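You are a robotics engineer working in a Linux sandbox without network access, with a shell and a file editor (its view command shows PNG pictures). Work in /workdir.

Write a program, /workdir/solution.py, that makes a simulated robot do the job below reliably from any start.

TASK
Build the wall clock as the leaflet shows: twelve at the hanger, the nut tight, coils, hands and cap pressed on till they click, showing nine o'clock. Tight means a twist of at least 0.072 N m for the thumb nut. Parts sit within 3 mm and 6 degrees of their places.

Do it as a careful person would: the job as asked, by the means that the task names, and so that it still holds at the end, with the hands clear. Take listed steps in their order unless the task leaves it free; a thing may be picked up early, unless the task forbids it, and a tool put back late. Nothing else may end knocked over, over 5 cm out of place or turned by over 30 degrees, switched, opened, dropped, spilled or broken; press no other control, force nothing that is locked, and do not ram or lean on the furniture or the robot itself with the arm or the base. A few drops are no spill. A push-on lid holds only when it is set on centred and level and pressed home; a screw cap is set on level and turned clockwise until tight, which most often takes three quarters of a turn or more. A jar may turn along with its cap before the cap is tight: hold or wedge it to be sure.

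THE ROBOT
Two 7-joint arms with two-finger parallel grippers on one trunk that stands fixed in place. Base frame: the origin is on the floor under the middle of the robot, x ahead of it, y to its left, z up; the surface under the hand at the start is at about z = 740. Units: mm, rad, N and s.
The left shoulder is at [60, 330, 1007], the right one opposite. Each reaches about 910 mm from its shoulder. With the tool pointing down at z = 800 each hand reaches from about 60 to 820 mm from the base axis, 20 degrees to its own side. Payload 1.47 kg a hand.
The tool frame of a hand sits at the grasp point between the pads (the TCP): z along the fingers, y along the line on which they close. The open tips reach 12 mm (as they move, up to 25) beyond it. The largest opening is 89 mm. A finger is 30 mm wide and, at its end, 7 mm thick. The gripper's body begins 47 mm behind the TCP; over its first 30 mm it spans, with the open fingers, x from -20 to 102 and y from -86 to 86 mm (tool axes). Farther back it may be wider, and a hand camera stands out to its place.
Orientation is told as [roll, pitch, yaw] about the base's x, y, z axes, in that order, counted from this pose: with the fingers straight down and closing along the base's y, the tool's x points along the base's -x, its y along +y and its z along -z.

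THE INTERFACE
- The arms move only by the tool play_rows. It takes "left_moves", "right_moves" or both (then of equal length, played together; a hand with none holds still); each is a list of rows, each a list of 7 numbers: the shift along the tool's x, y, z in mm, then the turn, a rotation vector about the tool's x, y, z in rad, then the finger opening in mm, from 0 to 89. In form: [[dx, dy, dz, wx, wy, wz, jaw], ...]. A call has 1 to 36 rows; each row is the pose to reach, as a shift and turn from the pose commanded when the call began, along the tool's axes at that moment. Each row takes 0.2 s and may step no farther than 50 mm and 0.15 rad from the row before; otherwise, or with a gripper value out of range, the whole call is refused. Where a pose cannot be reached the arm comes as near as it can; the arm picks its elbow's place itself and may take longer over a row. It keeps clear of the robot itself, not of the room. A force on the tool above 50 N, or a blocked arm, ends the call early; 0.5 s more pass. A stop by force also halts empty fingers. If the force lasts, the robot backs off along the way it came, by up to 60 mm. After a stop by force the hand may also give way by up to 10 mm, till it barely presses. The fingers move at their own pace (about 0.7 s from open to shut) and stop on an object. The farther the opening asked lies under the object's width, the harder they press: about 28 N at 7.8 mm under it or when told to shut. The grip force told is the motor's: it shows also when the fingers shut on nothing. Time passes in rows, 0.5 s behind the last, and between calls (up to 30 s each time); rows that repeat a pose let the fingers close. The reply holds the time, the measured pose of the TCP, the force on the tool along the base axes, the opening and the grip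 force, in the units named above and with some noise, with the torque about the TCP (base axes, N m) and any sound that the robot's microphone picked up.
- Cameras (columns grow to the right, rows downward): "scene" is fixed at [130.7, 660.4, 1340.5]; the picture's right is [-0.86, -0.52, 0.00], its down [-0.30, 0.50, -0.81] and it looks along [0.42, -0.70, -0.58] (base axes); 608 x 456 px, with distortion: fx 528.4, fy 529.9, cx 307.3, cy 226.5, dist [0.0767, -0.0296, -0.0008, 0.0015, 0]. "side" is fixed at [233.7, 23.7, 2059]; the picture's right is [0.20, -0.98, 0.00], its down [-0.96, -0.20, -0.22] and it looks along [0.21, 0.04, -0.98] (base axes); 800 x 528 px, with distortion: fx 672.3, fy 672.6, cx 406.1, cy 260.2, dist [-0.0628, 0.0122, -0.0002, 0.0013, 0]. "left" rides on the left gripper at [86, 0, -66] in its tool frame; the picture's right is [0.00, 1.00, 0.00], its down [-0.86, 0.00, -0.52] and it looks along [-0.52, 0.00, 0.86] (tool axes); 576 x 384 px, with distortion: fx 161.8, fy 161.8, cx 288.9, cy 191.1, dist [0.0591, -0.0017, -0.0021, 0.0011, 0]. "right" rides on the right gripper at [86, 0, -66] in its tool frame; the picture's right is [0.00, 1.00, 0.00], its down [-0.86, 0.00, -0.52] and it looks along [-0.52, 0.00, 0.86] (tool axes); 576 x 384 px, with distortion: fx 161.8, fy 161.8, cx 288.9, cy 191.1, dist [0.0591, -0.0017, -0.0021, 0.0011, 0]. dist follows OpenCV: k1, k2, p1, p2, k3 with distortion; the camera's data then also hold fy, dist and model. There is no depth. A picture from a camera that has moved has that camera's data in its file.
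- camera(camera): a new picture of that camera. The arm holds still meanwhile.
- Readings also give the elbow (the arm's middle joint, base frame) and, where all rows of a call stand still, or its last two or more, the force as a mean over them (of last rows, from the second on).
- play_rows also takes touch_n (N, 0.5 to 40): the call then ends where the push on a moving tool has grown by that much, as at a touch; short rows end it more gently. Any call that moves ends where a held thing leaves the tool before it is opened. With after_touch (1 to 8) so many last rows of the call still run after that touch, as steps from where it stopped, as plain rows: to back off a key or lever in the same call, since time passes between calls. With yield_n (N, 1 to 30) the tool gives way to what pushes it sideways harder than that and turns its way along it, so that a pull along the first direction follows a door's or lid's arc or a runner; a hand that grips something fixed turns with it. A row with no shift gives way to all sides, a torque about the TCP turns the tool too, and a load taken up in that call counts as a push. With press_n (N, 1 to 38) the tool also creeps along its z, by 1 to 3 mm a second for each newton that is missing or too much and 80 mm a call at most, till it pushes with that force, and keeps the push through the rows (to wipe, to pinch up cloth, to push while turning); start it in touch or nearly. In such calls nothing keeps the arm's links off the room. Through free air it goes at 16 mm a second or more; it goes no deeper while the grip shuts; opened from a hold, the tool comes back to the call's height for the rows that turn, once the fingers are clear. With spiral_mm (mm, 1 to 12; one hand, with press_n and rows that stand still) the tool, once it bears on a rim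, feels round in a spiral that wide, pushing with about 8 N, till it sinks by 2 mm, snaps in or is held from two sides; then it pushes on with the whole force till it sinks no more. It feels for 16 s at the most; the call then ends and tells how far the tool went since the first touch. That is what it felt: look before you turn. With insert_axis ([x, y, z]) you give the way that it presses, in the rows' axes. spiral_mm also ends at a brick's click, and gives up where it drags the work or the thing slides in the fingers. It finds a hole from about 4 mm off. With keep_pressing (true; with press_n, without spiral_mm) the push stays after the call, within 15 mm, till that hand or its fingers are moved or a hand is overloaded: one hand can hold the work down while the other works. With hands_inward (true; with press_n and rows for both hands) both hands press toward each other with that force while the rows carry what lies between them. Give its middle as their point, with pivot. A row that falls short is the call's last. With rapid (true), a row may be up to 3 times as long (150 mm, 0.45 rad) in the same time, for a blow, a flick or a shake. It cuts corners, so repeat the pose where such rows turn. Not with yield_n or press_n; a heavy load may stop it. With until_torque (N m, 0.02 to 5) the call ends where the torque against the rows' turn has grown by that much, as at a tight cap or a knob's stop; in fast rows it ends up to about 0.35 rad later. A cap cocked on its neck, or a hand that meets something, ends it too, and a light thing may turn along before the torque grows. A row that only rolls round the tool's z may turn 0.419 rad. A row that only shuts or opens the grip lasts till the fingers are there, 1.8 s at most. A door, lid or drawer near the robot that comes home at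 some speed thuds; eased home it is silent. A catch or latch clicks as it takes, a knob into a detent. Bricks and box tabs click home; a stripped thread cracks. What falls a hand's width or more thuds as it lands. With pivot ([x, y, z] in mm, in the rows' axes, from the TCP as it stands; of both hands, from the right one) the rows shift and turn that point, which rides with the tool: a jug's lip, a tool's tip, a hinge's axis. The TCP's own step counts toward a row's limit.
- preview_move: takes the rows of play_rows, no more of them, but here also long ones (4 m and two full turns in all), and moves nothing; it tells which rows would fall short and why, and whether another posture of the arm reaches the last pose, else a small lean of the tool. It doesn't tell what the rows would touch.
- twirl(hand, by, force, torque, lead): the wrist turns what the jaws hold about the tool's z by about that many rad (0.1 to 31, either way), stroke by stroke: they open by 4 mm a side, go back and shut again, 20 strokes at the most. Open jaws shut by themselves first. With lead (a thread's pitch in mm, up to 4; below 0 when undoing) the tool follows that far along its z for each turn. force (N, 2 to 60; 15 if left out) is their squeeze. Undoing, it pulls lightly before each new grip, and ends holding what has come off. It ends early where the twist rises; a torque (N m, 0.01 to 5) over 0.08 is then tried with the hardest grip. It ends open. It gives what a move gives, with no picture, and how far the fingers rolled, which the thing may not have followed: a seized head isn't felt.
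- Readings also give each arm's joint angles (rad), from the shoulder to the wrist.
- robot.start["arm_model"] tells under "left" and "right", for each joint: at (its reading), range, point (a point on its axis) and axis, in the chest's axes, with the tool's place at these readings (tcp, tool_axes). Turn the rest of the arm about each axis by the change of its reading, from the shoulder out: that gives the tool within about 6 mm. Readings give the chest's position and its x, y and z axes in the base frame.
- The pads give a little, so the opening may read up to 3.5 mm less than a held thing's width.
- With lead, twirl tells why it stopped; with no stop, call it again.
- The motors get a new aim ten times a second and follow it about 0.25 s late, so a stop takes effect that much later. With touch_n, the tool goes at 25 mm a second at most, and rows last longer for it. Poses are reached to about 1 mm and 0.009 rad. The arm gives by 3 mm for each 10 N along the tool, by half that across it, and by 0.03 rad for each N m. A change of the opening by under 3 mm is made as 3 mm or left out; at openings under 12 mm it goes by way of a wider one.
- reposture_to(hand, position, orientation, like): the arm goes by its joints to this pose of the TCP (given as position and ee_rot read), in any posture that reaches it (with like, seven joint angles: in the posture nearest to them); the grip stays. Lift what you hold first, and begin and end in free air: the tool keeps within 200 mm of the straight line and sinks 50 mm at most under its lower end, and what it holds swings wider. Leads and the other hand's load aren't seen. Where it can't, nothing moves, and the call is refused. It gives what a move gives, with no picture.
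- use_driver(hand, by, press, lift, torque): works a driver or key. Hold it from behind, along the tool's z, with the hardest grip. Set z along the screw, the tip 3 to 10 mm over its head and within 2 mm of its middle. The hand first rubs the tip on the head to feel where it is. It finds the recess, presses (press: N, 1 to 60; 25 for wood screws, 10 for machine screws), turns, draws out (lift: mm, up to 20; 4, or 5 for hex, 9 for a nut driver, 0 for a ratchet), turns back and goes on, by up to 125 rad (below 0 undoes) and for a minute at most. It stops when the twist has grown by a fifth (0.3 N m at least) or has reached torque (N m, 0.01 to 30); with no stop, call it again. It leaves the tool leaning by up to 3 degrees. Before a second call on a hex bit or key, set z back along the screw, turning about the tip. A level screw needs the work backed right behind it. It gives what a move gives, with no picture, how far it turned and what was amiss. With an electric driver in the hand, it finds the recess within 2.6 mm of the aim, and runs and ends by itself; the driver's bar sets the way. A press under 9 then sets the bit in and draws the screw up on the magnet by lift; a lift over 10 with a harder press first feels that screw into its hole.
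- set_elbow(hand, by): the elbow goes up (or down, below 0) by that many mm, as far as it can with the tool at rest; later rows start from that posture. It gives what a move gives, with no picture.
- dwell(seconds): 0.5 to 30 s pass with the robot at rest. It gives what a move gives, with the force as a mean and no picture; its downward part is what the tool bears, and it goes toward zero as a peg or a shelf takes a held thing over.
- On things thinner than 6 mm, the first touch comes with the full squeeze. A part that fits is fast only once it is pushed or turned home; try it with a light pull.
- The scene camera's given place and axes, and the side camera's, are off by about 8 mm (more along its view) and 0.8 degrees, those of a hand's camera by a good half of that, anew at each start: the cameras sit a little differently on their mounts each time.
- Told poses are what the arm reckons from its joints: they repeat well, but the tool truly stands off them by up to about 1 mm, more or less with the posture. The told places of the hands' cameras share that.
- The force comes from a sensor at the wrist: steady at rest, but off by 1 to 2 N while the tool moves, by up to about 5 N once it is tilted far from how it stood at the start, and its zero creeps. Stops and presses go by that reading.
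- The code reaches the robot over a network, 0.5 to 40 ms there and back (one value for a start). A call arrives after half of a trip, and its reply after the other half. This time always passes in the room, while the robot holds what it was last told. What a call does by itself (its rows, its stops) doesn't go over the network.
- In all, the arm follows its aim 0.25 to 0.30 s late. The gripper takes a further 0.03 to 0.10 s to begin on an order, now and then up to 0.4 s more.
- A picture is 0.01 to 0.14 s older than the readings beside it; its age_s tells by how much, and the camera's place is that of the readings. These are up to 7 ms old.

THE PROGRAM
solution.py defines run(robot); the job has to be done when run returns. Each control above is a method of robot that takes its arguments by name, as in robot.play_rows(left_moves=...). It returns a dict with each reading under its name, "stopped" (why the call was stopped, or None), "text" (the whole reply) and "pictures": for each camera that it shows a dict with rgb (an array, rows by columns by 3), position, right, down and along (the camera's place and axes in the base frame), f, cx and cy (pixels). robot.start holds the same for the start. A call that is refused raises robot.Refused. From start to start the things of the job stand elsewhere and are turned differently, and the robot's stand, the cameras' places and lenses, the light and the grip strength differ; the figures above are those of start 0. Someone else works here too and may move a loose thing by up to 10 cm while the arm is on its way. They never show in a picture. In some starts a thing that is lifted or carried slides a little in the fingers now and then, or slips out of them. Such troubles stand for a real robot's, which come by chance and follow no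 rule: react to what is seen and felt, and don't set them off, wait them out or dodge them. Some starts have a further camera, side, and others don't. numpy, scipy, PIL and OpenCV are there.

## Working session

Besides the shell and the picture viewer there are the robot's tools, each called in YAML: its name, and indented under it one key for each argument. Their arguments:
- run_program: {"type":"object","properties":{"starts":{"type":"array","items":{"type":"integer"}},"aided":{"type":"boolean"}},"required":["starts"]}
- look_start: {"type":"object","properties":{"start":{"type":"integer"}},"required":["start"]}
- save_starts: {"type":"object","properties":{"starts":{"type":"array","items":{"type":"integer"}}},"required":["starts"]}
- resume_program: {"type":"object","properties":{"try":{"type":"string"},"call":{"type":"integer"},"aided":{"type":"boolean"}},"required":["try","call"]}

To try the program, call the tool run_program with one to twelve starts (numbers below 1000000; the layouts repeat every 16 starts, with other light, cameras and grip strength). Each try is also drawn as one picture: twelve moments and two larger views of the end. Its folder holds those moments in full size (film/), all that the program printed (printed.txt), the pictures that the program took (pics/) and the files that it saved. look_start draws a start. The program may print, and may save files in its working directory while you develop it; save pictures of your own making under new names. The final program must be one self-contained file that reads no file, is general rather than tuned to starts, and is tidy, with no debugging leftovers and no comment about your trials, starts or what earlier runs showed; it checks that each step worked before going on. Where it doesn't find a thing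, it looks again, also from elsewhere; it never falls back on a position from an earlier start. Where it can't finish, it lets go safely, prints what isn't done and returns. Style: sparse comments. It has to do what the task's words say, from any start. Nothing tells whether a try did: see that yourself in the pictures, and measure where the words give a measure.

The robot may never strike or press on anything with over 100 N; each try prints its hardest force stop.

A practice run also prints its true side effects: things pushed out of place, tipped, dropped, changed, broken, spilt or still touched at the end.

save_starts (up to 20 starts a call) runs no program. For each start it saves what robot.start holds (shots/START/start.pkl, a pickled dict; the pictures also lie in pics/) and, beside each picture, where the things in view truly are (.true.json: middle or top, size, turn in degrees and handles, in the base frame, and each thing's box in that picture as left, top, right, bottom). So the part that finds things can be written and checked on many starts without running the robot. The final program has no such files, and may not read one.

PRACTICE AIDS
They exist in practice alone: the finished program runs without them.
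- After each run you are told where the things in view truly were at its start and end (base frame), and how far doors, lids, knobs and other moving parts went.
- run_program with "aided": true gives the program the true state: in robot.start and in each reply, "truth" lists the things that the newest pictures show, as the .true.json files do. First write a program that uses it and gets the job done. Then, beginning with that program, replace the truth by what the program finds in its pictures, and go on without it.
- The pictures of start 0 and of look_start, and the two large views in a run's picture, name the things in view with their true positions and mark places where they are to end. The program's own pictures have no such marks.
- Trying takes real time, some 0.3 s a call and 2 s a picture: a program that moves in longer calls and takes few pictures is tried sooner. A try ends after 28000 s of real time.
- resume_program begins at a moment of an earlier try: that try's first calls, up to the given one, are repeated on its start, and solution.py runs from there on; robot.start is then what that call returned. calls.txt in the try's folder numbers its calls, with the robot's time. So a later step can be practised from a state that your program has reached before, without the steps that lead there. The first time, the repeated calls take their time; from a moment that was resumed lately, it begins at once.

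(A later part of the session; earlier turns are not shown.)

```bash
cd /workdir && cat p5_find.py p6_bench.py
```

```text
class Plan:
    """A grid over the table onto which pictures are redrawn as seen from above."""

    def __init__(self, centre, yaw, xs, ys, cell, level):
        x, y = np.meshgrid(np.arange(*xs, cell), np.arange(*ys, cell), indexing="ij")
        self.points = centre * vec(1, 1, 0) + np.stack([x, y, 0 * x], -1) @ spin(UP * yaw).T
        self.points[..., 2] = level(self.points)
        self.cell = cell

    def redraw(self, view, blockers=()):
        """Log colours, and a weight that is 0 where the view doesn't show the surface."""
        rays = view.place - self.points
        valid = view.sees(self.points) & (rays[..., 2] > 0.45 * np.linalg.norm(rays, axis=-1))
        for body in blockers:
            near = valid & (np.linalg.norm((self.points - body.p)[..., :2], axis=-1) < 220)
            climb = rays[near] / rays[near][:, 2:]
            valid[near] = np.min([body.distance(self.points[near] + rise * climb) for rise in range(0, 56, 7)], 0) > 4
        weight = valid * (rays[..., 2] / np.linalg.norm(rays, axis=-1)) ** 4 / np.linalg.norm(rays, axis=-1)
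        return np.log(view.colours(self.points) + 12), weight

    def blend(self, views):
        drawn = [self.redraw(view) for view in views]
        total = sum(weight for _, weight in drawn)
        return sum(image * weight[..., None] for image, weight in drawn) / (total[..., None] + 1e-12), total > 0

    def largest(self, mask, close=5):
        mask = cv2.morphologyEx(mask.astype(np.uint8), cv2.MORPH_CLOSE, np.ones((close, close)))
        count, labels, stats, _ = cv2.connectedComponentsWithStats(cv2.morphologyEx(mask, cv2.MORPH_OPEN, np.ones((3, 3))))
        return self.points[labels == 1 + stats[1:, 4].argmax()] if count > 1 else np.zeros((0, 3))


def tones(image):
    """Brightness, warmth and greenness of log colours."""
    red, green, blue = np.moveaxis(image, -1, 0)
    return np.stack([(red + green + blue) / 3, red - blue, green - (red + blue) / 2], -1).astype(np.float32)


def contrast(image, valid, cell):
    """How far each cell's tones stand off the surface around it, and that surface's tones."""
    nearest = ndimage.distance_transform_edt(~valid, return_distances=False, return_indices=True)
    rough = cv2.GaussianBlur(image * valid[..., None], (0, 0), 8 / cell) / (
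        cv2.GaussianBlur(valid.astype(np.float32), (0, 0), 8 / cell)[..., None] + 1e-9)
    filled = np.where(valid[..., None], image, rough[tuple(nearest)])
    coded = np.uint8(np.clip((filled - vec(2.4, 2.4, 2.4)) * 78, 0, 255))
    ground = tones(cv2.medianBlur(coded, int(24 / cell) * 2 + 1) / 78 + 2.4)
    seen = cv2.GaussianBlur(tones(filled), (0, 0), 0.7)
    gains = vec(1.0, 1.5, 2.0)
    gap = np.linalg.norm((seen - ground) * gains, axis=-1)
    for axis in (0, 1):
        stride = round(9 / cell)
        stripe = np.median([np.take(seen, np.clip(np.arange(seen.shape[axis]) + k * stride, 0, seen.shape[axis] - 1), axis)
                            for k in range(-7, 8)], 0)
        gap = np.minimum(gap, np.linalg.norm((seen - stripe) * gains, axis=-1) * 1.2)
    return gap, seen, ground


# Darkness, least warmth, contrast 5 to 10 mm out, and darkness of the middle.
LOOKS = {"coil": (-0.22, 0.3, 0.45, -0.05), "nut": (-0.48, 0.62, 0.56, -0.8), "cap": (-0.13, 0.17, 0.17, 0.05),
         "hour": (-0.6, -0.8, 0.55, -0.8), "minute": (-0.85, 0.08, 0.4, -0.85)}


class Spot(Body):
    def __init__(self, p, strength, look):
        super().__init__("spot", p)
        self.strength = strength
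        self.unlike = {kind: np.linalg.norm((look - LOOKS[kind]) / vec(0.15, 0.17, 0.1, 0.25)) for kind in LOOKS}


def find_spots(plan, views, blockers, least=0.14):
    total, stand, seen, offs = 1e-12, 0, 0, 0
    for view in views:
        image, weight = plan.redraw(view, blockers)
        if not weight.any():
            continue
        gap, tone, ground = contrast(image, weight > 0, plan.cell)
        weight = weight * cv2.erode(np.uint8(weight > 0), np.ones((3, 3)))
        total, stand = total + weight, stand + weight * np.minimum(gap, 0.6)
        seen, offs = seen + weight[..., None] * tone, offs + weight[..., None] * (tone - ground)
    stand, seen, offs = stand / total, seen / total[..., None], offs / total[..., None]
    smooth = cv2.GaussianBlur(stand, (0, 0), 4 / plan.cell)
    peaks = (smooth == ndimage.maximum_filter(smooth, int(11 / plan.cell) * 2 + 1)) & (smooth > least)
    spots = []
    for index in map(tuple, np.argwhere(peaks)):
        away = np.linalg.norm((plan.points - plan.points[index])[..., :2], axis=-1)
        weight = stand ** 2 * (away < 13)
        p = (plan.points * weight[..., None]).sum((0, 1)) / weight.sum()
        away = np.linalg.norm((plan.points - p)[..., :2], axis=-1)
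        disc, ring = away < 8, (away > 5) & (away < 10)
        look = vec(np.percentile(offs[disc, 0], 25), np.percentile(seen[disc, 1], 20), np.median(stand[ring]),
                   np.median(offs[away < 3, 0]))
        spots.append(Spot(vec(*p[:2], plan.points[index][2] - 4), smooth[index], look))
    return spots


def slide(body, views, shifts, others=()):
    """Moves the body by whichever shift lays its edges best on the pictures' and scores it."""
    total, count = np.zeros(len(shifts)), 1e-9
    for view in views:
        points, tangents = seen_edges(body, view, others)
        if len(points) > 3:
            every = 1 + len(points) // 150
            points, tangents = points[::every], tangents[::every]
            pixels, _, twice = view.edge_normals(points, tangents)
            rates = np.stack([view.project(points + axis) - view.project(points - axis) for axis in np.eye(3) / 2])
            found = sample(view.soft_tensor, pixels + np.tensordot(shifts, rates, 1))
            total += np.maximum(np.einsum("spk,pk->sp", found, np.float32(twice)), 0).sum(1)
            count += len(points)
    body.p, body.score = body.p + shifts[total.argmax()], total.max() / count
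    return body


def grid(span, step, heights=(0,)):
    steps = np.arange(-span, span + 0.01, step)
    return vec(*[(x, y, z) for x in steps for y in steps for z in heights if math.hypot(x, y) <= 1.1 * span])


def resting(kind, axes, centre, level):
    body = Body(kind, 0 * UP, axes)
    body.p = vec(*(centre - body.middle)[:2], level - body.skin()[:, 2].min())
    return body


def tipped_axes(tilts, around):
    return [leaning(towards, rad(tilt)) for tilt in tilts
            for towards in np.linspace(0, 2 * math.pi, 1 + int(around * math.sin(rad(tilt))), endpoint=False)]


def colour_cue(body, views):
    """Credit for a dark hole and a pale pearl wherever this pose would show them, a debit where they are missing."""
    credit = 0.0
    for view in views:
        def tone(points):
            return np.median(tones(np.log(view.colours(points) + 12)), 0)

        eye = unit(view.place - body.p)
        facing = -eye @ body.axes[:, 2]
        if body.kind in ("coil", "cap") and facing > 0.2 and view.sees(body.p):
            inner, outer = (1.3, 7) if body.kind == "coil" else (0.6, 3.3)
            hole, ring = (tone(body.world(circle(0 * UP, r)[:, :3]))[0] for r in (inner, outer))
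            credit += min(1, facing / 0.6) * np.clip((ring - hole - 0.12) / 0.3, -0.6, 1)
        pearl = body.world(11.9 * UP)
        if body.kind == "coil" and facing < 0.2 and view.sees(pearl):
            patch = tones(np.log(view.colours(np.vstack([circle(pearl, r, eye)[:, :3] for r in (1.5, 3)])) + 12))
            wood = tone(body.world(circle(8 * UP, 8)[:, :3]))
            credit += np.clip((wood[1] - np.percentile(patch[:, 1], 75) - 0.06) / 0.15, -1, 1)
    return 0.15 * credit / len(views)


def hand_guesses(kind, centre, level, views):
    """Carves the dark or blue thing out of the space by the views, and lays the hand along it either way round."""
    cells = vec(*centre[:2], level) + np.stack(np.meshgrid(*[np.arange(-48, 48, 1.5)] * 2, np.arange(-11, 45, 1.5)), -1)
    hits, misses = np.zeros((2, *cells.shape[:3]))
    for view in views:
        tone = tones(np.log(view.rgb + 12))
        ground = np.median(sample(tone, view.project(vec(*centre[:2], level) + grid(30, 5)))[:, 0])
        mask = tone[..., 1] < -0.45 if kind == "hour" else (tone[..., 0] < ground - 0.55) & (abs(tone[..., 1]) < 0.45)
        pixels = view.project(cells)
        shown = sample(view.open, pixels) > 0
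        hit = sample(np.uint8(mask), pixels) > 0
        hits, misses = hits + (shown & hit), misses + (shown & ~hit)
    guesses = []
    for share in (9, 2.6):
        labels, _ = ndimage.label((hits >= 2) & (hits > share * misses), np.ones((3, 3, 3)))
        near = labels[(np.linalg.norm((cells - centre)[..., :2], axis=-1) < 14) & (labels > 0)]
        if len(near) < 20:
            continue
        cloud = cells[labels == np.bincount(near).argmax()]
        along = np.linalg.svd(cloud - cloud.mean(0), full_matrices=False)[2][0]
        for way, roll in itertools.product((along, -along), (0, 25, -25, 60, -60, 100, -100, 150, -150, 180)):
            hub = cloud.mean(0) + way * (np.percentile((cloud - cloud.mean(0)) @ way, 2) + 6)
            side = unit(np.cross(UP, way))
            axes = np.c_[way, side, np.cross(way, side)] @ spin(vec(rad(roll), 0, 0))
            guesses.append(Body(kind, hub - 3 * axes[:, 2], axes))
    return guesses


def upright_guesses(kind, centre, level_at, views, others):
    """Finds the hub or the shaft by itself, then turns the part about it."""
    core = SHAFT if kind == "movement" else SOLIDS[kind][:1]
    cores = [slide(Body(kind, vec(*place[:2], level), solids=core), views, grid(9, 1.3), others)
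             for place in centre + grid(28, 14) for level in set(level_at(place + grid(8, 8)))]
    p = fit(max(cores, key=lambda body: body.score), views, (1.5, 1), SHIFTS[:2], others).p
    turned = [slide(Body(kind, p, spin(UP * rad(yaw))), views, grid(0, 1), others) for yaw in range(0, 360, 3)]
    return sorted(turned, key=lambda body: -body.score)[:2]


def settle(body, views, freedom, others):
    fit(body, views, (2.5, 1.8, 1.2), freedom, others)
    again = slide(body.copy(), views, grid(1.5, 0.5, (-1, -0.5, 0, 0.5, 1) if freedom[:, 2].any() else (0,)), others)
    both = [fit(one, views, (1.2, 0.8, 0.8), freedom, others) for one in (body, again)]
    return max(both, key=lambda one: one.score)


def locate(kind, centre, views, level_at, others=()):
    """The pose of such a part near centre that the views bear out best; its score tells how well."""
    levels = sorted(set(level_at(centre + grid(14, 7))))
    heights = sorted({0, levels[0] - levels[-1], *np.arange(0, levels[0] - levels[-1], -2.5)})
    if kind in ("hour", "minute"):
        guesses = hand_guesses(kind, centre, levels[-1], views) + upright_guesses(kind, centre, level_at, views, others)
        shifts = grid(3, 1, (-2, -1, 0, 1, 2))
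    elif kind == "movement":
        guesses, shifts = upright_guesses(kind, centre, level_at, views, others), grid(2, 1)
    else:
        tilts = {"coil": (0, 20, 40, 90, 120, 140, 160), "nut": (0, 20, 40, 65, 90), "cap": (0, 180)}[kind]
        guesses, shifts = [resting(kind, axes, centre, levels[-1]) for axes in tipped_axes(tilts, 15)], grid(9, 1.3, heights)
    for body in guesses:
        slide(body, views, shifts, others)
        body.score += colour_cue(body, views)
    guesses.sort(key=lambda body: -body.score)
    fitted = [settle(body.copy(), views, SHIFTS if kind == "cap" else FREE, others) for body in guesses[:6]]
    if kind == "cap":
        middle = max(fitted, key=lambda body: body.score).middle
        fitted = [fit(Body(kind, middle - 5 * axes[:, 2], axes), views, (0.8, 0.8), SHIFTS, others)
                  for axes in tipped_axes(range(60, 181, 15), 20)]
    fitted = [body for body in fitted if body.tilt > rad(9)]
    for guess in sorted(guesses, key=lambda body: body.tilt > 0.3)[:3 if kind in ("movement", "hour", "minute") else 1]:
        for level in set(level_at(guess.middle + grid(3, 3))):
            flat = slide(Body(kind, vec(*guess.p[:2], level), spin(UP * guess.yaw)), views, grid(4, 0.8), others)
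            flat = settle(flat, views, FLAT, others)
            flat.score = fit(flat.copy(), views, (0.8, 0.8), SHIFTS, others).score + 0.025
            fitted.append(flat)
    for body in fitted:
        skin = body.skin()
        gap = (skin[:, 2] - level_at(skin)).min()
        body.score += colour_cue(body, views) - 0.03 * max(0, gap - 0.8) - 0.01 * max(0, -gap - 1.5)
    return sorted(fitted, key=lambda body: -body.score)


TABLE, BOARD_TOP = 740.0, 752.0
CASE_FLOOR, FACE_SEAT = 8.0, 24.0
NEST = [box((x - 5, x + 5), (143, 247), (0, 10), 50) for x in (-40, 40)]
PEGS = [Tube(90, 0, 20, 78, at=(-35, 0)), box((45, 72), (-26, 26), (0, 22), 50)]
BACKDROP = [box((0, 500), (-700, 700), (-100, 700), 999)]
SIDE_WALL = [box((-700, 700), (-900, -610), (-20, 900), 999)]


def hand_points(jaw, closed, spare):
    """Points on the gripper in its tool frame, and the room that each needs."""
    half, tip = jaw / 2, tip_depth(closed)
    blocks = [((-15, 15), (half, half + 7 + spare), (tip - 11, tip), 5, 1.0),
              ((-15, 15), (half, half + 14), (tip - 40, tip - 13), 10, 2 + spare / 2),
              ((-18, 18), (half, half + 25), (-47, tip - 40), 15, 6),
              ((-20, 20), (0, 86), (-77, -47), 15, 8),
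              ((35, 102), (0, 30), (-85, -47), 17, 8),
              ((0, 0), (0, 0), (-250, -100), 38, 50)]
    rows = []
    for *spans, gap, need in blocks:
        ticks = [np.linspace(low, high, 1 + math.ceil((high - low) / gap)) for low, high in spans]
        rows += [(x, side * y, z, need) for x in ticks[0] for y in ticks[1] for z in ticks[2] for side in (1, -1)]
    rows = np.array(rows)
    return rows[:, :3], rows[:, 3]


class Bench:
    """What is known to stand on the table."""

    def __init__(self):
        self.board = self.case = self.face = self.movement = None
        self.face_on = False
        self.spots = []

    def level_at(self, points):
        flat = points * vec(1, 1, 0)
        level = np.where(self.board.distance(flat + (BOARD_TOP - 6) * UP) < 0, BOARD_TOP, TABLE)
        if self.face_on:
            level = np.where(np.linalg.norm((flat - self.face.p)[..., :2], axis=-1) < 80, self.face.p[2] + 4, level)
        return level

    def fixtures(self):
        board = self.board
        leaflet = Body("leaflet", board.world(vec(182, 0, -12)), board.axes @ spin([0, rad(28), 0]), BACKDROP)
        return [board, Body("stands", board.p, board.axes, NEST + PEGS + SIDE_WALL), leaflet]

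    def things(self, without=None):
        things = [self.case, self.face, self.movement]
        spots = [spot for spot in self.spots if not without or without.distance(spot.p + 4 * UP) > 7]
        return [thing for thing in things if thing and thing is not without] + spots

    def room(self, points, without=None):
        """The distance from each point to the nearest thing."""
        room = points[:, 2] - TABLE
        for body in self.fixtures():
            room = np.minimum(room, body.distance(points))
        for body in self.things(without):
            near = np.linalg.norm(points - body.p, axis=-1) < (80 if body.kind == "spot" else 170)
            if near.any():
                room[near] = np.minimum(room[near], body.distance(points[near]))
        return room

    def hand_fits(self, p, axes, jaw, closed, spare, without=None, margin=0.0):
        points, needs = hand_points(jaw, closed, spare)
        return bool((self.room(p + points @ axes.T, without) >= needs + margin).all())

    def arm_fits(self, arm, p, axes):
        q = arm.chain.posture(p, axes)
        if q is None or arm.chain.posture(p + 45 * UP, axes) is None:
            return False
        joints = arm.chain.forward(q)[0]
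        links = joints[4] + np.linspace(0, 1, 4)[:, None] * (joints[3] - joints[4])
        return self.room(links).min() > 68

    def vantage(self, arm, target, azimuth, farther=1.0):
        """A pose whose camera looks at the target from that side, as low and near as the room allows."""
        sight = spin([0, rad(-10), 0]) @ LENS_AXES[:, 2]
        choices = [tool_axes(azimuth + rad(turn), rad(tilt)) for turn in range(0, 360, 15) for tilt in (-25, -12, 0, 15, 30)]
        for slant, distance in ((48, 105), (38, 125), (45, 160), (22, 135), (25, 175), (40, 220), (10, 200)):
            way = leaning(azimuth, rad(slant))[:, 2]
            for axes in sorted(choices, key=lambda axes: axes @ sight @ way):
                if axes @ sight @ way > -math.cos(rad(27)):
                    break
                p = target + farther * distance * way - axes @ LENS_PLACE
                if self.hand_fits(p, axes, 89, arm.jaw, 4, margin=8) and self.arm_fits(arm, p, axes):
                    return p, axes
        return None

    def stages(self, arms, size):
        """Free places on the board where a part can be laid down and taken again, the best first."""
        places = self.board.world(vec(*[(x, y, 0) for x in range(-110, 111, 15) for y in range(-250, 101, 15)]))
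        local = np.abs((places - self.board.p) @ self.board.axes)
        rim = np.minimum(140 - local[:, 0], 280 - local[:, 1])
        things = self.things() + self.fixtures()[1:2]
        free = np.min([np.linalg.norm(places - self.case.p, axis=-1) - 90]
                      + [body.distance(places + 3 * UP) for body in things], 0)
        far = np.max([np.linalg.norm((places - arm.shoulder)[:, :2], axis=-1) for arm in arms], 0)
        merit = np.minimum(free, size + 35) + np.minimum(rim, size + 20) - 0.4 * np.maximum(far - 640, 0) - 0.02 * far
        chosen = []
        for k in np.argsort(-merit):
            if min(free[k], rim[k]) > size + 4 and all(np.linalg.norm(places[k] - place) > 28 for place in chosen):
                chosen.append(places[k])
        return chosen[:8]


# The width between the pads, and the point of the part that lies between them.
GRIPS = {"movement": (55.5, vec(-8, 0, 12.5)), "coil": (21, vec(0, 0, 4)), "nut": (21.6, vec(0, 0, 3.8)),
         "hour": (13.8, vec(0, 0, 3.4)), "minute": (11.8, vec(0, 0, 3.4)), "cap": (12.8, vec(0, 0, 5))}
TIP_GAPS = {"movement": 10.2, "coil": 3.0, "nut": 1.8, "hour": 2.0, "minute": 2.4, "cap": 1.6}
LAY_TILTS = np.radians(np.arange(-30, 71, 10))


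class Grasp:
    def __init__(self, body, axes, across, depth, spare):
        self.width, point = GRIPS[body.kind]
        self.axes, self.spare, self.jaw = axes, spare, self.width + 6 + 1.5 * spare
        self.point = vec(across, 0, tip_depth(self.width) - depth)
        self.p = body.world(point) - axes @ self.point
        turned = axes.T @ body.axes
        self.held = Body(body.kind, self.point - turned @ point, turned)

    def fits(self, bench, p, axes, without, jaw=None):
        return bench.hand_fits(p, axes, jaw or self.jaw, self.width, self.spare, without)


def tool_for(held, p, axes):
    """The tool's pose that brings the held part to this one."""
    tool = axes @ held.axes.T
    return p - tool @ held.p, tool


def closing_lines(body):
    if body.kind == "movement":
        return [side * body.axes[:, k] for k in (0, 1) for side in (1, -1)]
    if body.kind in ("hour", "minute"):
        lines = [body.axes[:, 1]]
        if 0.15 < abs(lines[0][2]) < 0.55:
            lines.append(unit(lines[0] * vec(1, 1, 0)))
    elif body.tilt < rad(9) or body.tilt > rad(171):
        lines = [heading(rad(angle)) for angle in range(0, 180, 15)]
    else:
        lines = [spin(body.axes[:, 2] * rad(turn)) @ unit(np.cross(body.axes[:, 2], UP)) for turn in (0, 20, -20, 40, -40)]
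    return lines + [-one for one in lines]


def pitched(closing, tilt):
    down = unit(closing * closing[2] - UP)
    return np.c_[np.cross(closing, down), closing, down] @ spin([0, tilt, 0])


def laid(held):
    """For each tilt of the tool: how far the held part is from upright, and how far it would fall."""
    ups = np.array([tool_axes(0, tilt)[2] for tilt in LAY_TILTS])
    tip = tip_depth(GRIPS[held.kind][0])
    corners = vec((15, 0, tip), (-15, 0, tip))
    lean = np.arccos(np.clip(ups @ held.axes[:, 2], -1, 1))
    fall = (held.skin() @ ups.T).min(0) - (corners @ ups.T).min(0) + 1.2
    return lean, np.maximum(fall, 0)


def lay_costs(held):
    lean, fall = laid(held)
    safe_fall = 4 if held.kind == "cap" else 8
    return (np.degrees(lean) + 30 * (lean > rad(35)) + 1.5 * fall + 20 * np.maximum(fall - safe_fall, 0)
            + 0.1 * np.abs(np.degrees(LAY_TILTS)))


def plan_fitting(bench, arm, body, goals):
    """An upright grasp with which the arm can take the part and bring it to one of the goals."""
    if body.tilt > rad(9):
        return None
    outward = bearing(body.p - arm.shoulder)
    choices = [pitched(closing, 0) for closing in closing_lines(body)]
    pointing = 3 * (body.kind in ("hour", "minute"))
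    choices.sort(key=lambda axes: abs(wrap(bearing(axes[:, 0]) - outward)) - pointing * axes[:, 0] @ body.axes[:, 0])
    choices = [axes for axes in choices if bench.arm_fits(arm, Grasp(body, axes, 0, 2, 1).p, axes)]
    depth = GRIPS[body.kind][1][2] - TIP_GAPS[body.kind]
    for spare, across, axes in itertools.product((4, 1), (0, 7.5, -7.5), choices):
        grasp = Grasp(body, axes, across, depth, spare)
        if grasp.fits(bench, grasp.p, axes, body) and seat_for(bench, arm, grasp.held, goals, body):
            return grasp
    return None


def seat_for(bench, arm, held, goals, without=None):
    """Of the poses in which the part may end, the one that is handiest for the arm."""
    poses = [(tool_for(held, goal.p, goal.axes), goal) for goal in goals]
    poses.sort(key=lambda pose: abs(wrap(bearing(pose[0][1][:, 0]) - bearing(pose[0][0] - arm.shoulder))))
    width = GRIPS[held.kind][0]
    for (p, axes), goal in poses:
        if bench.hand_fits(p, axes, width + 6, width, 0, without, -0.5) and bench.arm_fits(arm, p, axes):
            return goal
    return None


def plan_ferry(bench, arms, body):
    """The arm and grasp that take the part up so that it can be laid down as upright as possible."""
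    options = []
    for closing, tilt in itertools.product(closing_lines(body), (0, 15, -15, 30, -30, 45, 60, 70)):
        axes = pitched(closing, rad(tilt))
        askew = math.degrees(math.asin(abs(closing[2])))
        lifted = Grasp(body, axes, 0, 2, 1).p + 4 * UP
        for arm in arms:
            if askew < 45 and bench.arm_fits(arm, lifted, axes):
                for across, depth in itertools.product((0, 4, -4, 7, -7, 10, -10), (2, 3.2, 5, 7, 9)):
                    grasp = Grasp(body, axes, across, depth, 1)
                    cost = lay_costs(grasp.held).min() + 0.15 * abs(tilt) + 0.4 * askew + 0.3 * abs(across) - depth
                    options.append((cost + 5 * (arm.side == "right"), arm, axes, across, depth))
    options += [(cost + 8, *rest, 1) for cost, *rest in options]
    for _, arm, axes, across, depth, *tight in sorted(options, key=lambda option: option[0]):
        grasp = Grasp(body, axes, across, depth, 1 if tight else 4)
        if grasp.fits(bench, grasp.p, axes, body):
            return arm, grasp
    return None, None


def plan_laying(bench, arm, held, stages):
    """The tool's pose that lays the held part on a free place."""
    width, fall = GRIPS[held.kind][0], laid(held)[1]
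    for k in np.argsort(lay_costs(held)):
        for stage, turn in itertools.product(stages, (0, 30, -30, 60, -60, 90, -90, 120, -120, 150, -150)):
            axes = tool_axes(bearing(stage - arm.shoulder) + rad(turn), LAY_TILTS[k])
            p = stage - axes @ held.middle
            p[2] = stage[2] + fall[k] - (held.skin() @ axes[2]).min()
            if bench.hand_fits(p, axes, width + 12, width, 3) and bench.arm_fits(arm, p, axes):
                return p, axes
    return None
```

```bash
cd /workdir && cat p6_read.py p7_job.py
```

```text
NAMES = {"movement": "movement", "face": "face", "dial": "face", "coil": "coil", "nut": "nut", "hour": "hour hand",
         "minute": "minute hand", "cap": "cap"}


class Unfinished(Exception):
    pass


def read_overview(bench, views):
    plan = Plan(vec(0, 0, 0), 0, (280, 960), (-420, 580), 3.0, lambda points: BOARD_TOP)
    image, valid = plan.blend(views)
    tone = tones(image)
    light, warm, green = np.moveaxis(tone - np.median(tone[valid], 0), -1, 0)
    cells = plan.largest(valid & (green - warm / 2 > 0.2) & (green > 0.05), 15)
    if len(cells) * plan.cell ** 2 < 0.5 * 280 * 560:
        return False
    centre, sides, angle = cv2.minAreaRect(np.float32(cells[:, :2]))
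    board = Body("board", vec(*centre, BOARD_TOP), spin(UP * wrap(rad(angle + 90 * (sides[0] > sides[1])), math.pi)))
    bench.board = fit(slide(board, views, grid(12, 2)), views, freedom=FLAT)
    local = (plan.points - board.p) @ board.axes
    near = valid & (np.abs(local[..., 0] + 70) < 255) & (np.abs(local[..., 1]) < 400)
    inside = valid & (np.abs(local[..., :2]) < (136, 276)).all(-1)
    pink = plan.largest(near & (green < -0.17))
    brown = plan.largest(inside & (green - warm / 2 < 0.03) & ((green > -0.17) | bench.face_on), 9)
    if min(len(pink), len(brown)) * plan.cell ** 2 < 8000:
        return False
    if bench.face_on:
        bench.face.p = vec(*pink.mean(0)[:2], BOARD_TOP + FACE_SEAT)
        bench.case.p = slide(bench.face, views, grid(14, 2)).p - FACE_SEAT * UP
        return True
    cases = [slide(Body("case", brown.mean(0), spin(UP * rad(yaw))), views, grid(14, 2)) for yaw in range(0, 360, 6)]
    bench.case = fit(max(cases, key=lambda case: case.score), views, freedom=FLAT)
    bench.face = slide(Body("face", pink.mean(0) + 10 * UP), views, grid(14, 2))
    dark = near & (light < np.median(light[inside]) - 0.4) & (warm < 0.1) & (green < 0.1)
    dark &= np.linalg.norm((plan.points - bench.face.p)[..., :2], axis=-1) > 88
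    lump = plan.largest(cv2.morphologyEx(np.uint8(dark), cv2.MORPH_OPEN, np.ones((7, 7))))
    bench.movement = Body("movement", lump.mean(0), solids=[Tube(45, 0, 50)]) if len(lump) else None
    return True


def blockers(bench):
    return [Body("case", bench.case.p, bench.case.axes, [Tube(88, 0, 36), box((70, 106), (-22, 22), (0, 24), 50)]),
            Body("face", bench.face.p - 10 * UP, solids=[Tube(82, 0, 24)]), *bench.fixtures()[2:],
            Body("nest", bench.board.p, bench.board.axes, NEST)] + ([bench.movement] if bench.movement else [])


def read_survey(bench, views):
    plan = Plan(bench.board.p, bench.board.yaw, (-360, 180), (-460, 150), 1.5, lambda points: bench.level_at(points) + 4)
    bench.spots = find_spots(plan, views, blockers(bench))


def update_spots(bench, views, kind, place):
    """Renews the spots around a place from close views, and gives the one there that looks most like this kind."""
    plan = Plan(place, bench.board.yaw, (-70, 70), (-70, 70), 1.0, lambda points: bench.level_at(points) + 4)

    def away(spot):
        return np.linalg.norm((spot.p - place)[:2])

    fresh = [spot for spot in find_spots(plan, views, blockers(bench)) if away(spot) < 52]
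    bench.spots = [spot for spot in bench.spots if away(spot) > 48] + fresh
    fresh = [spot for spot in fresh if spot.unlike[kind] < 6]
    return min(fresh, key=lambda spot: spot.unlike[kind] + away(spot) / 12).p if fresh else None


def identify(bench, kind, place, views):
    poses = locate(kind, place, views, bench.level_at, [bench.board])
    return poses[0] if poses and poses[0].score > (0.26 if kind == "cap" else 0.4) else None


def find_dial(face, views):
    """The face's pose by its holes, with twelve at the gold mark on its rim."""
    rough = slide(face.copy(), views, grid(12, 1.5))
    angles = np.radians(np.arange(0, 360, 1.0))
    ring = rough.p + 12.5 * UP + np.array([radius * heading(angle) for angle in angles for radius in (73.5, 75.5)])
    warmth = np.array([np.where(view.sees(ring), tones(np.log(view.colours(ring) + 12))[:, 1], np.nan) for view in views])
    warmth = np.nan_to_num(np.ma.median(np.ma.masked_invalid(warmth), 0).filled(-1)).reshape(-1, 2).min(1)
    twelve = angles[ndimage.uniform_filter1d(warmth, 5, mode="wrap").argmax()]
    guesses = [slide(Body("dial", rough.p, spin(UP * (twelve + rad(turn)))), views, grid(4, 0.8)) for turn in range(-4, 5)]
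    return fit(max(guesses, key=lambda dial: dial.score), views, (2, 1.5, 1), FLAT)


def held_as_seen(body, view):
    if body.kind in ("dial", "movement"):
        return fit(body.copy(), [view], freedom=FLAT)
    along = view.tool[:, 0]
    turns = np.radians(np.arange(-14, 15, 2)) if body.kind in POINTING else [0]
    guesses = [slide(Body(body.kind, body.p, spin(UP * turn) @ body.axes), [view], np.arange(-6, 6.1, 0.4)[:, None] * along)
               for turn in turns]
    seen = fit(max(guesses, key=lambda guess: guess.score), [view], (1.5, 1, 0.8), FLAT)
    if seen.score < 0.25 or np.linalg.norm(seen.p - body.p) > 2.0:
        raise Trouble(f"the {NAMES[body.kind]} has slid in the fingers")
    return Body(body.kind, body.p, seen.axes if body.kind in POINTING else body.axes)


def plan_pinch(bench, arm, dial, goal):
    """A pinch on the face's rim that the arm can make where the face lies and where it is to go."""
    for angle, side in itertools.product((90, 70, 110, 45, 135, -90, -45, -135, 180), (1, -1)):
        outward = dial.axes @ heading(rad(angle))
        axes = pitched(-side * unit(outward * vec(1, 1, 0)), 0)
        p = dial.p + 76 * outward + (5.2 + tip_depth(8)) * UP
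        there = tool_for(dial.within(p, axes), goal.p, goal.axes)
        if all(bench.hand_fits(*pose, 26, 8, 1, bench.face) and bench.arm_fits(arm, *pose) for pose in ((p, axes), there)):
            return p, axes
    raise Trouble("the fingers can't get at the face")


PARKED = {"left": vec(300, 380, 1000), "right": vec(300, -330, 1000)}
SURVEY = {"right": ((-145, -330), (-5, -200), (35, -330)), "left": ((5, 90), (-205, -20), (-205, -220), (100, -60))}
# Over the face's underside: where a part's foot ends, and how much higher it may stand once it has found its post.
SEATS = {"coil": (4, 3.0), "nut": (4, 6.5), "hour": (13, 3.0), "minute": (20.5, 3.5), "cap": (28.4, 2.5)}
POINTING = {"hour": math.pi / 2, "minute": 0.0}


class Job:
    def __init__(self, robot):
        self.robot, self.bench = robot, Bench()
        self.left, self.right = Arm(robot, "left"), Arm(robot, "right")
        self.busy = None

    def go(self, arm, p, axes, jaw=None):
        if self.busy not in (None, arm):
            self.park(self.busy)
        self.busy = arm
        arm.travel(p, axes, jaw)

    def park(self, arm):
        arm.travel(PARKED[arm.side], tool_axes(0))

    def nearer(self, place):
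        left, right = (np.linalg.norm((place - arm.shoulder)[:2]) for arm in (self.left, self.right))
        return self.left if left < max(700, right + 20) else self.right

    def look_around(self, arm, target, count, offset=0.0, farther=1.0):
        outward = bearing(target - arm.shoulder)
        sides = outward + (np.arange(count) + 0.5 + offset) * 2 * math.pi / count - math.pi
        poses = [pose for pose in (self.bench.vantage(arm, target, side, farther) for side in sides) if pose]
        poses.sort(key=lambda pose: wrap(bearing(pose[1][:, 0]) - outward), reverse=wrap(bearing(arm.axes[:, 0]) - outward) > 0)
        views = []
        for p, axes in poses:
            self.go(arm, p, axes, None if arm.held else 89)
            views.append(arm.look())
        if len(views) < 2:
            raise Trouble("no place to look from")
        return views

    def look_down(self, arm, eye, azimuth, tilt=0.0):
        for turn in (0, 30, -30, 60, -60, 100, -100):
            axes = tool_axes(azimuth + rad(turn), tilt)
            if arm.chain.posture(eye - axes @ LENS_PLACE, axes) is not None:
                self.go(arm, eye - axes @ LENS_PLACE, axes, 89)
                return [arm.look()]
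        return []

    def prepare(self):
        for arm in (self.right, self.left):
            arm.reposture(PARKED[arm.side], tool_axes(0), arm.chain.posture(PARKED[arm.side], tool_axes(0)))
        views = self.overview()
        for arm, aside in ((self.right, -440), (self.left, 380)):
            self.go(arm, vec(500, self.bench.board.p[1] + aside, 830), tool_axes(0), 89)
            arm.finger_views = [arm.look()]
            arm.grip(30)
            arm.finger_views.append(arm.look())
            arm.grip(89)
            arm.mount = calibrate(arm.mount, arm.finger_views)
        for view in views:
            view.set_mount(self.left.mount)
        read_overview(self.bench, views)
        self.sight_face(recalibrate=True)
        self.sight_case()
        self.survey()

    def overview(self):
        views = []
        for y in (260, 20, 140):
            views += self.look_down(self.left, vec(610, y, 1080), 0, rad(35))
            if len(views) > 1 and read_overview(self.bench, views):
                return views
        raise Trouble("the work board, the case or the face isn't in sight")

    def survey(self):
        bench, views = self.bench, []
        for arm in (self.left, self.right) if self.busy is self.left else (self.right, self.left):
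            for x, y in SURVEY[arm.side]:
                views += self.look_down(arm, bench.board.world(vec(x, y, 200)), rad(70 if arm is self.left else -80))
        read_survey(bench, views)

    def sight_face(self, recalibrate=False):
        arm, face = self.left, self.bench.face
        views = self.look_around(arm, face.p + 4 * UP, 4, farther=1.25)
        dial = find_dial(face, views)
        if recalibrate and dial.score > 0.35:
            arm.mount = calibrate(arm.mount, arm.finger_views, dial, views)
        fit(dial, views, (1.5, 1, 0.8))
        if dial.score < 0.35:
            raise Trouble("the face isn't where it was seen")
        face.p, face.axes = dial.p, dial.axes

    def sight_case(self):
        bench = self.bench
        views = self.look_around(self.left, bench.case.p + 20 * UP, 4, farther=1.15)
        others = [bench.movement] if bench.movement else []
        fit(slide(bench.case, views, grid(8, 1), others), views, freedom=FLAT, others=others)
        if bench.case.score < 0.3:
            raise Trouble("the case isn't where it was seen")
        return views

    def sight_post(self, kind, at):
        """Measures where the clock stands and, more finely, one of its pins or its shaft."""
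        clock = self.bench.face
        views = self.look_around(self.left, clock.world(at * vec(1, 1, 0) + (8 if kind == "pin" else 22) * UP), 3)
        fit(slide(clock, views, grid(5, 1)), views, (2.5, 1.5, 1), FLAT)
        if clock.score < 0.25:
            raise Trouble("the clock isn't where it was seen")
        post = Body(kind, clock.world(at), clock.axes)
        fit(slide(post, views, grid(1.5, 0.25), [clock]), views, (1.2, 0.8, 0.8), SHIFTS[:2], [clock])
        return post, views

    def find(self, kind):
        bench = self.bench
        for sweep in range(3):
            if sweep:
                self.overview() if kind == "movement" else self.survey()
            if kind == "movement":
                leads = [bench.movement.middle] if bench.movement else []
            else:
                likely = sorted(bench.spots, key=lambda spot: spot.unlike[kind])
                leads = [spot.p for spot in likely[:2 + sweep] if spot.unlike[kind] < 3.5 + 2 * sweep]
            for place in leads:
                body = self.examine(kind, place)
                if body:
                    return body
        raise Unfinished(f"no {NAMES[kind]} was found")

    def examine(self, kind, place):
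        bench, arm = self.bench, self.nearer(place)
        target = vec(*place[:2], bench.level_at(place) + 5)
        farther = 1.3 if kind == "movement" else 1.0
        views = self.look_around(arm, target, 4, farther=farther)
        for attempt in range(2):
            if kind != "movement":
                place = update_spots(bench, views, kind, place)
                if place is None:
                    return None
                target = vec(*place[:2], bench.level_at(place) + 5)
            body = identify(bench, kind, place, views)
            if body and (attempt or body.score > 0.46 and kind != "cap"):
                if kind == "movement":
                    bench.movement = body
                return body
            if not attempt:
                views += self.look_around(arm, target, 3, 0.2, farther)
        return None

    def descend_and_shut(self, arm, body, p, axes, jaw, width):
        closing = axes[:, 1]
        rise = unit(UP - closing * closing[2])
        self.go(arm, p + 24 * rise, axes, jaw)
        check = fit(body.copy(), [arm.look()], (2, 1.2, 0.8), SHIFTS[:2])
        if check.score < (0.1 if body.kind == "cap" else 0.2) or np.linalg.norm(check.p - body.p) > 2.5:
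            raise Trouble(f"the {NAMES[body.kind]} has moved")
        if arm.lower(p) > 2.5:
            raise Trouble(f"something is in the way of the fingers at the {NAMES[body.kind]}")
        if arm.reply["stopped"]:
            arm.move(arm.p + 0.7 * rise)
        arm.grip(0)
        if abs(arm.width - width) > 2.5:
            arm.grip(jaw)
            raise Trouble(f"the grip missed the {NAMES[body.kind]}")
        arm.held = body.within(arm.p, arm.axes)
        return rise

    def take(self, arm, body, grasp):
        rise = self.descend_and_shut(arm, body, grasp.p, grasp.axes, grasp.jaw, grasp.width)
        arm.held.p[1] -= arm.held.world(GRIPS[body.kind][1])[1]
        self.bench.spots = [spot for spot in self.bench.spots if spot in self.bench.things(body)]
        if body is self.bench.movement:
            self.bench.movement = None
        arm.move(arm.aim + 20 * rise, step=8)

    def release(self, arm, opening=6.0):
        body, arm.held = arm.carried, None
        arm.grip(arm.width + opening)
        arm.move(arm.aim + 45 * UP, step=12)
        return body

    def lay_down(self, arm):
        bench, kind = self.bench, arm.held.kind
        size = {"movement": 42, "minute": 30, "hour": 22}.get(kind, 12)
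        pose = plan_laying(bench, arm, arm.held, bench.stages((self.left, arm), size))
        if pose is None:
            raise Unfinished(f"there is no room to lay down the {NAMES[kind]}")
        self.go(arm, pose[0] + 20 * UP, pose[1])
        arm.lower(pose[0] - 0.5 * UP, 12, 3)
        self.expect(self.release(arm, 10))

    def expect(self, body):
        if body.kind == "movement":
            self.bench.movement = body
        else:
            spot = Spot(vec(*body.middle[:2], self.bench.level_at(body.middle)), 1.0, vec(*LOOKS[body.kind]))
            self.bench.spots.append(spot)

    def fetch(self, kind, goals):
        """Ends with the part upright in the left hand, after laying it over and nearer as often as need be."""
        for _ in range(6):
            body = self.find(kind)
            grasp = plan_fitting(self.bench, self.left, body, goals)
            if grasp:
                return self.take(self.left, body, grasp)
            arm, grasp = plan_ferry(self.bench, (self.left, self.right), body)
            if not grasp:
                raise Trouble(f"the fingers can't get at the {NAMES[kind]}")
            self.take(arm, body, grasp)
            self.lay_down(arm)
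        raise Trouble(f"the {NAMES[kind]} won't lie upright")

    def hover(self, goal, height):
        """Brings the held part over its place and makes sure of how it lies in the fingers."""
        arm = self.left
        p, axes = tool_for(arm.held, goal.p, goal.axes)
        self.go(arm, p + height * UP, axes)
        arm.held = held_as_seen(arm.carried, arm.look()).within(arm.p, arm.axes)
        p, axes = tool_for(arm.held, goal.p, goal.axes)
        arm.move(p + height * UP, axes)
        return p

    def fit_movement(self):
        bench, arm = self.bench, self.left
        self.fetch("movement", [Body("movement", bench.case.p + CASE_FLOOR * UP, bench.case.axes)])
        self.sight_case()
        goal = Body("movement", bench.case.p + CASE_FLOOR * UP, bench.case.axes)
        p = self.hover(goal, 16)
        self.ease_in(p, 2.0, 16)
        self.release(arm, 8)
        bench.movement = goal
        views = self.sight_case()
        fit(goal, views, others=[bench.case])
        if goal.score < 0.3 or np.linalg.norm(goal.p - bench.case.p - CASE_FLOOR * UP) > 2.5:
            raise Trouble("the movement isn't in its bay")

    def fit_face(self):
        bench, arm = self.bench, self.left
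        self.sight_face()
        face = bench.face
        goal = Body("dial", vec(*bench.movement.p[:2], BOARD_TOP + FACE_SEAT), bench.case.axes)
        dial = Body("dial", face.p, face.axes)
        p, axes = plan_pinch(bench, arm, dial, goal)
        self.descend_and_shut(arm, dial, p, axes, 26, 8)
        arm.move(arm.aim + 30 * UP, step=8)
        p = self.hover(goal, 40)
        arm.lower(p + 16 * UP)
        self.creep(p, 16, 8)
        arm.lower(p - 0.5 * UP, 12, 3)
        self.release(arm, 10)
        face.p, face.axes = goal.p, goal.axes
        bench.movement, bench.face_on = None, True
        face.solids = face.solids + [Body("pin", pin) for pin in PINS] + [Body("shaft", (CASE_FLOOR - FACE_SEAT) * UP)]

    def creep(self, p, high, low):
        arm = self.left
        arm.lower(p + low * UP, 20, 3, 0.5)

    def ease_in(self, p, play, slow):
        """Lowers the held part; where it stands on the top of its post, it feels round lightly till it slips on."""
        arm = self.left
        for radius in (1.0, 1.0, 2.0, 2.0, None):
            if arm.lower(p - 1.5 * UP, slow, 3.0) - 1.5 < play:
                return
            if radius:
                turns = np.sqrt(np.linspace(0, 1, 33))
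                level = vec(*p[:2], arm.p[2])
                rows = [level + radius * share * heading(18 * share) for share in turns] + [level] * 2
                arm.play([(row, arm.aim_axes) for row in rows], press_n=3.0)
                p = vec(*arm.p[:2], p[2])
        raise Trouble(f"the {NAMES[arm.held.kind]} doesn't go on")

    def press_home(self):
        """Pushes till the part clicks, aiming a little toward the shoulder because the loaded arm stretches out."""
        arm = self.left
        way = 0.38 * unit((arm.shoulder - arm.p) * vec(1, 1, 0)) - UP
        for force in (18, 25, 32):
            if "snap" in arm.move(arm.aim + (force / 3 + 5) * way, step=1.2, touch_n=force)["text"]:
                return True
        return False

    def fit_small(self, kind, pin=None):
        bench, arm, clock = self.bench, self.left, self.bench.face
        seat, play = SEATS[kind]
        at = (CASE_FLOOR - FACE_SEAT) * UP if pin is None else pin

        def goals(post):
            yaws = [clock.yaw + POINTING[kind]] if kind in POINTING else np.radians(np.arange(0, 360, 7.5))
            return [Body(kind, vec(*post[:2], clock.p[2] + seat), spin(UP * yaw)) for yaw in yaws]

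        self.fetch(kind, goals(clock.world(at)))
        post, _ = self.sight_post("shaft" if pin is None else "pin", at)
        goal = seat_for(bench, arm, arm.held, goals(post.p))
        if goal is None:
            raise Trouble(f"the {NAMES[kind]} lies awkwardly in the fingers")
        top = 9.6 if pin is not None else 32.4
        p = self.hover(goal, top - seat + 6)
        self.ease_in(p, play, 40)
        if kind == "nut":
            self.screw_down(p)
        else:
            if "snap" not in arm.reply["text"] and not self.press_home():
                raise Trouble(f"the {NAMES[kind]} didn't click")
            self.release(arm)
        clock.solids = clock.solids + [goal.within(clock.p, clock.axes)]

    def screw_down(self, seated):
        arm = self.left
        axes, arm.held = arm.aim_axes, None
        for _ in range(7):
            reply = arm.read(self.robot.twirl(hand=arm.side, by=12.0, force=20.0, torque=0.1, lead=0.8))
            arm.jaw = arm.width
            if "rose to the torque" in reply["text"]:
                arm.move(arm.aim + 45 * UP, step=12)
                return
            arm.move(vec(*seated[:2], max(seated[2], arm.p[2])), axes, step=2)
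        raise Unfinished("the nut doesn't tighten")

    def recover(self):
        for arm in (self.left, self.right):
            if arm.held:
                arm.move(arm.aim + 40 * UP, step=10)
                if arm.width > 4:
                    self.lay_down(arm)
                else:
                    self.expect(arm.carried)
                    arm.held = None

    def attempt(self, step, *arguments):
        for _ in range(5):
            try:
                return step(*arguments)
            except Trouble as trouble:
                print("again:", trouble)
                self.recover()
        raise Unfinished("it went wrong too often")


def run(robot):
    job = Job(robot)
    steps = [("getting ready", job.prepare), ("movement", job.fit_movement), ("face", job.fit_face)]
    steps += [("coil", job.fit_small, "coil", pin) for pin in PINS]
    steps += [(kind, job.fit_small, kind) for kind in ("nut", "hour", "minute", "cap")]
    try:
        while steps:
            job.attempt(*steps[0][1:])
            steps.pop(0)
    except (Unfinished, Trouble) as reason:
        print(f"Stopped: {reason}. Not done:", ", ".join(step[0] for step in steps))
    job.park(job.busy)
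```

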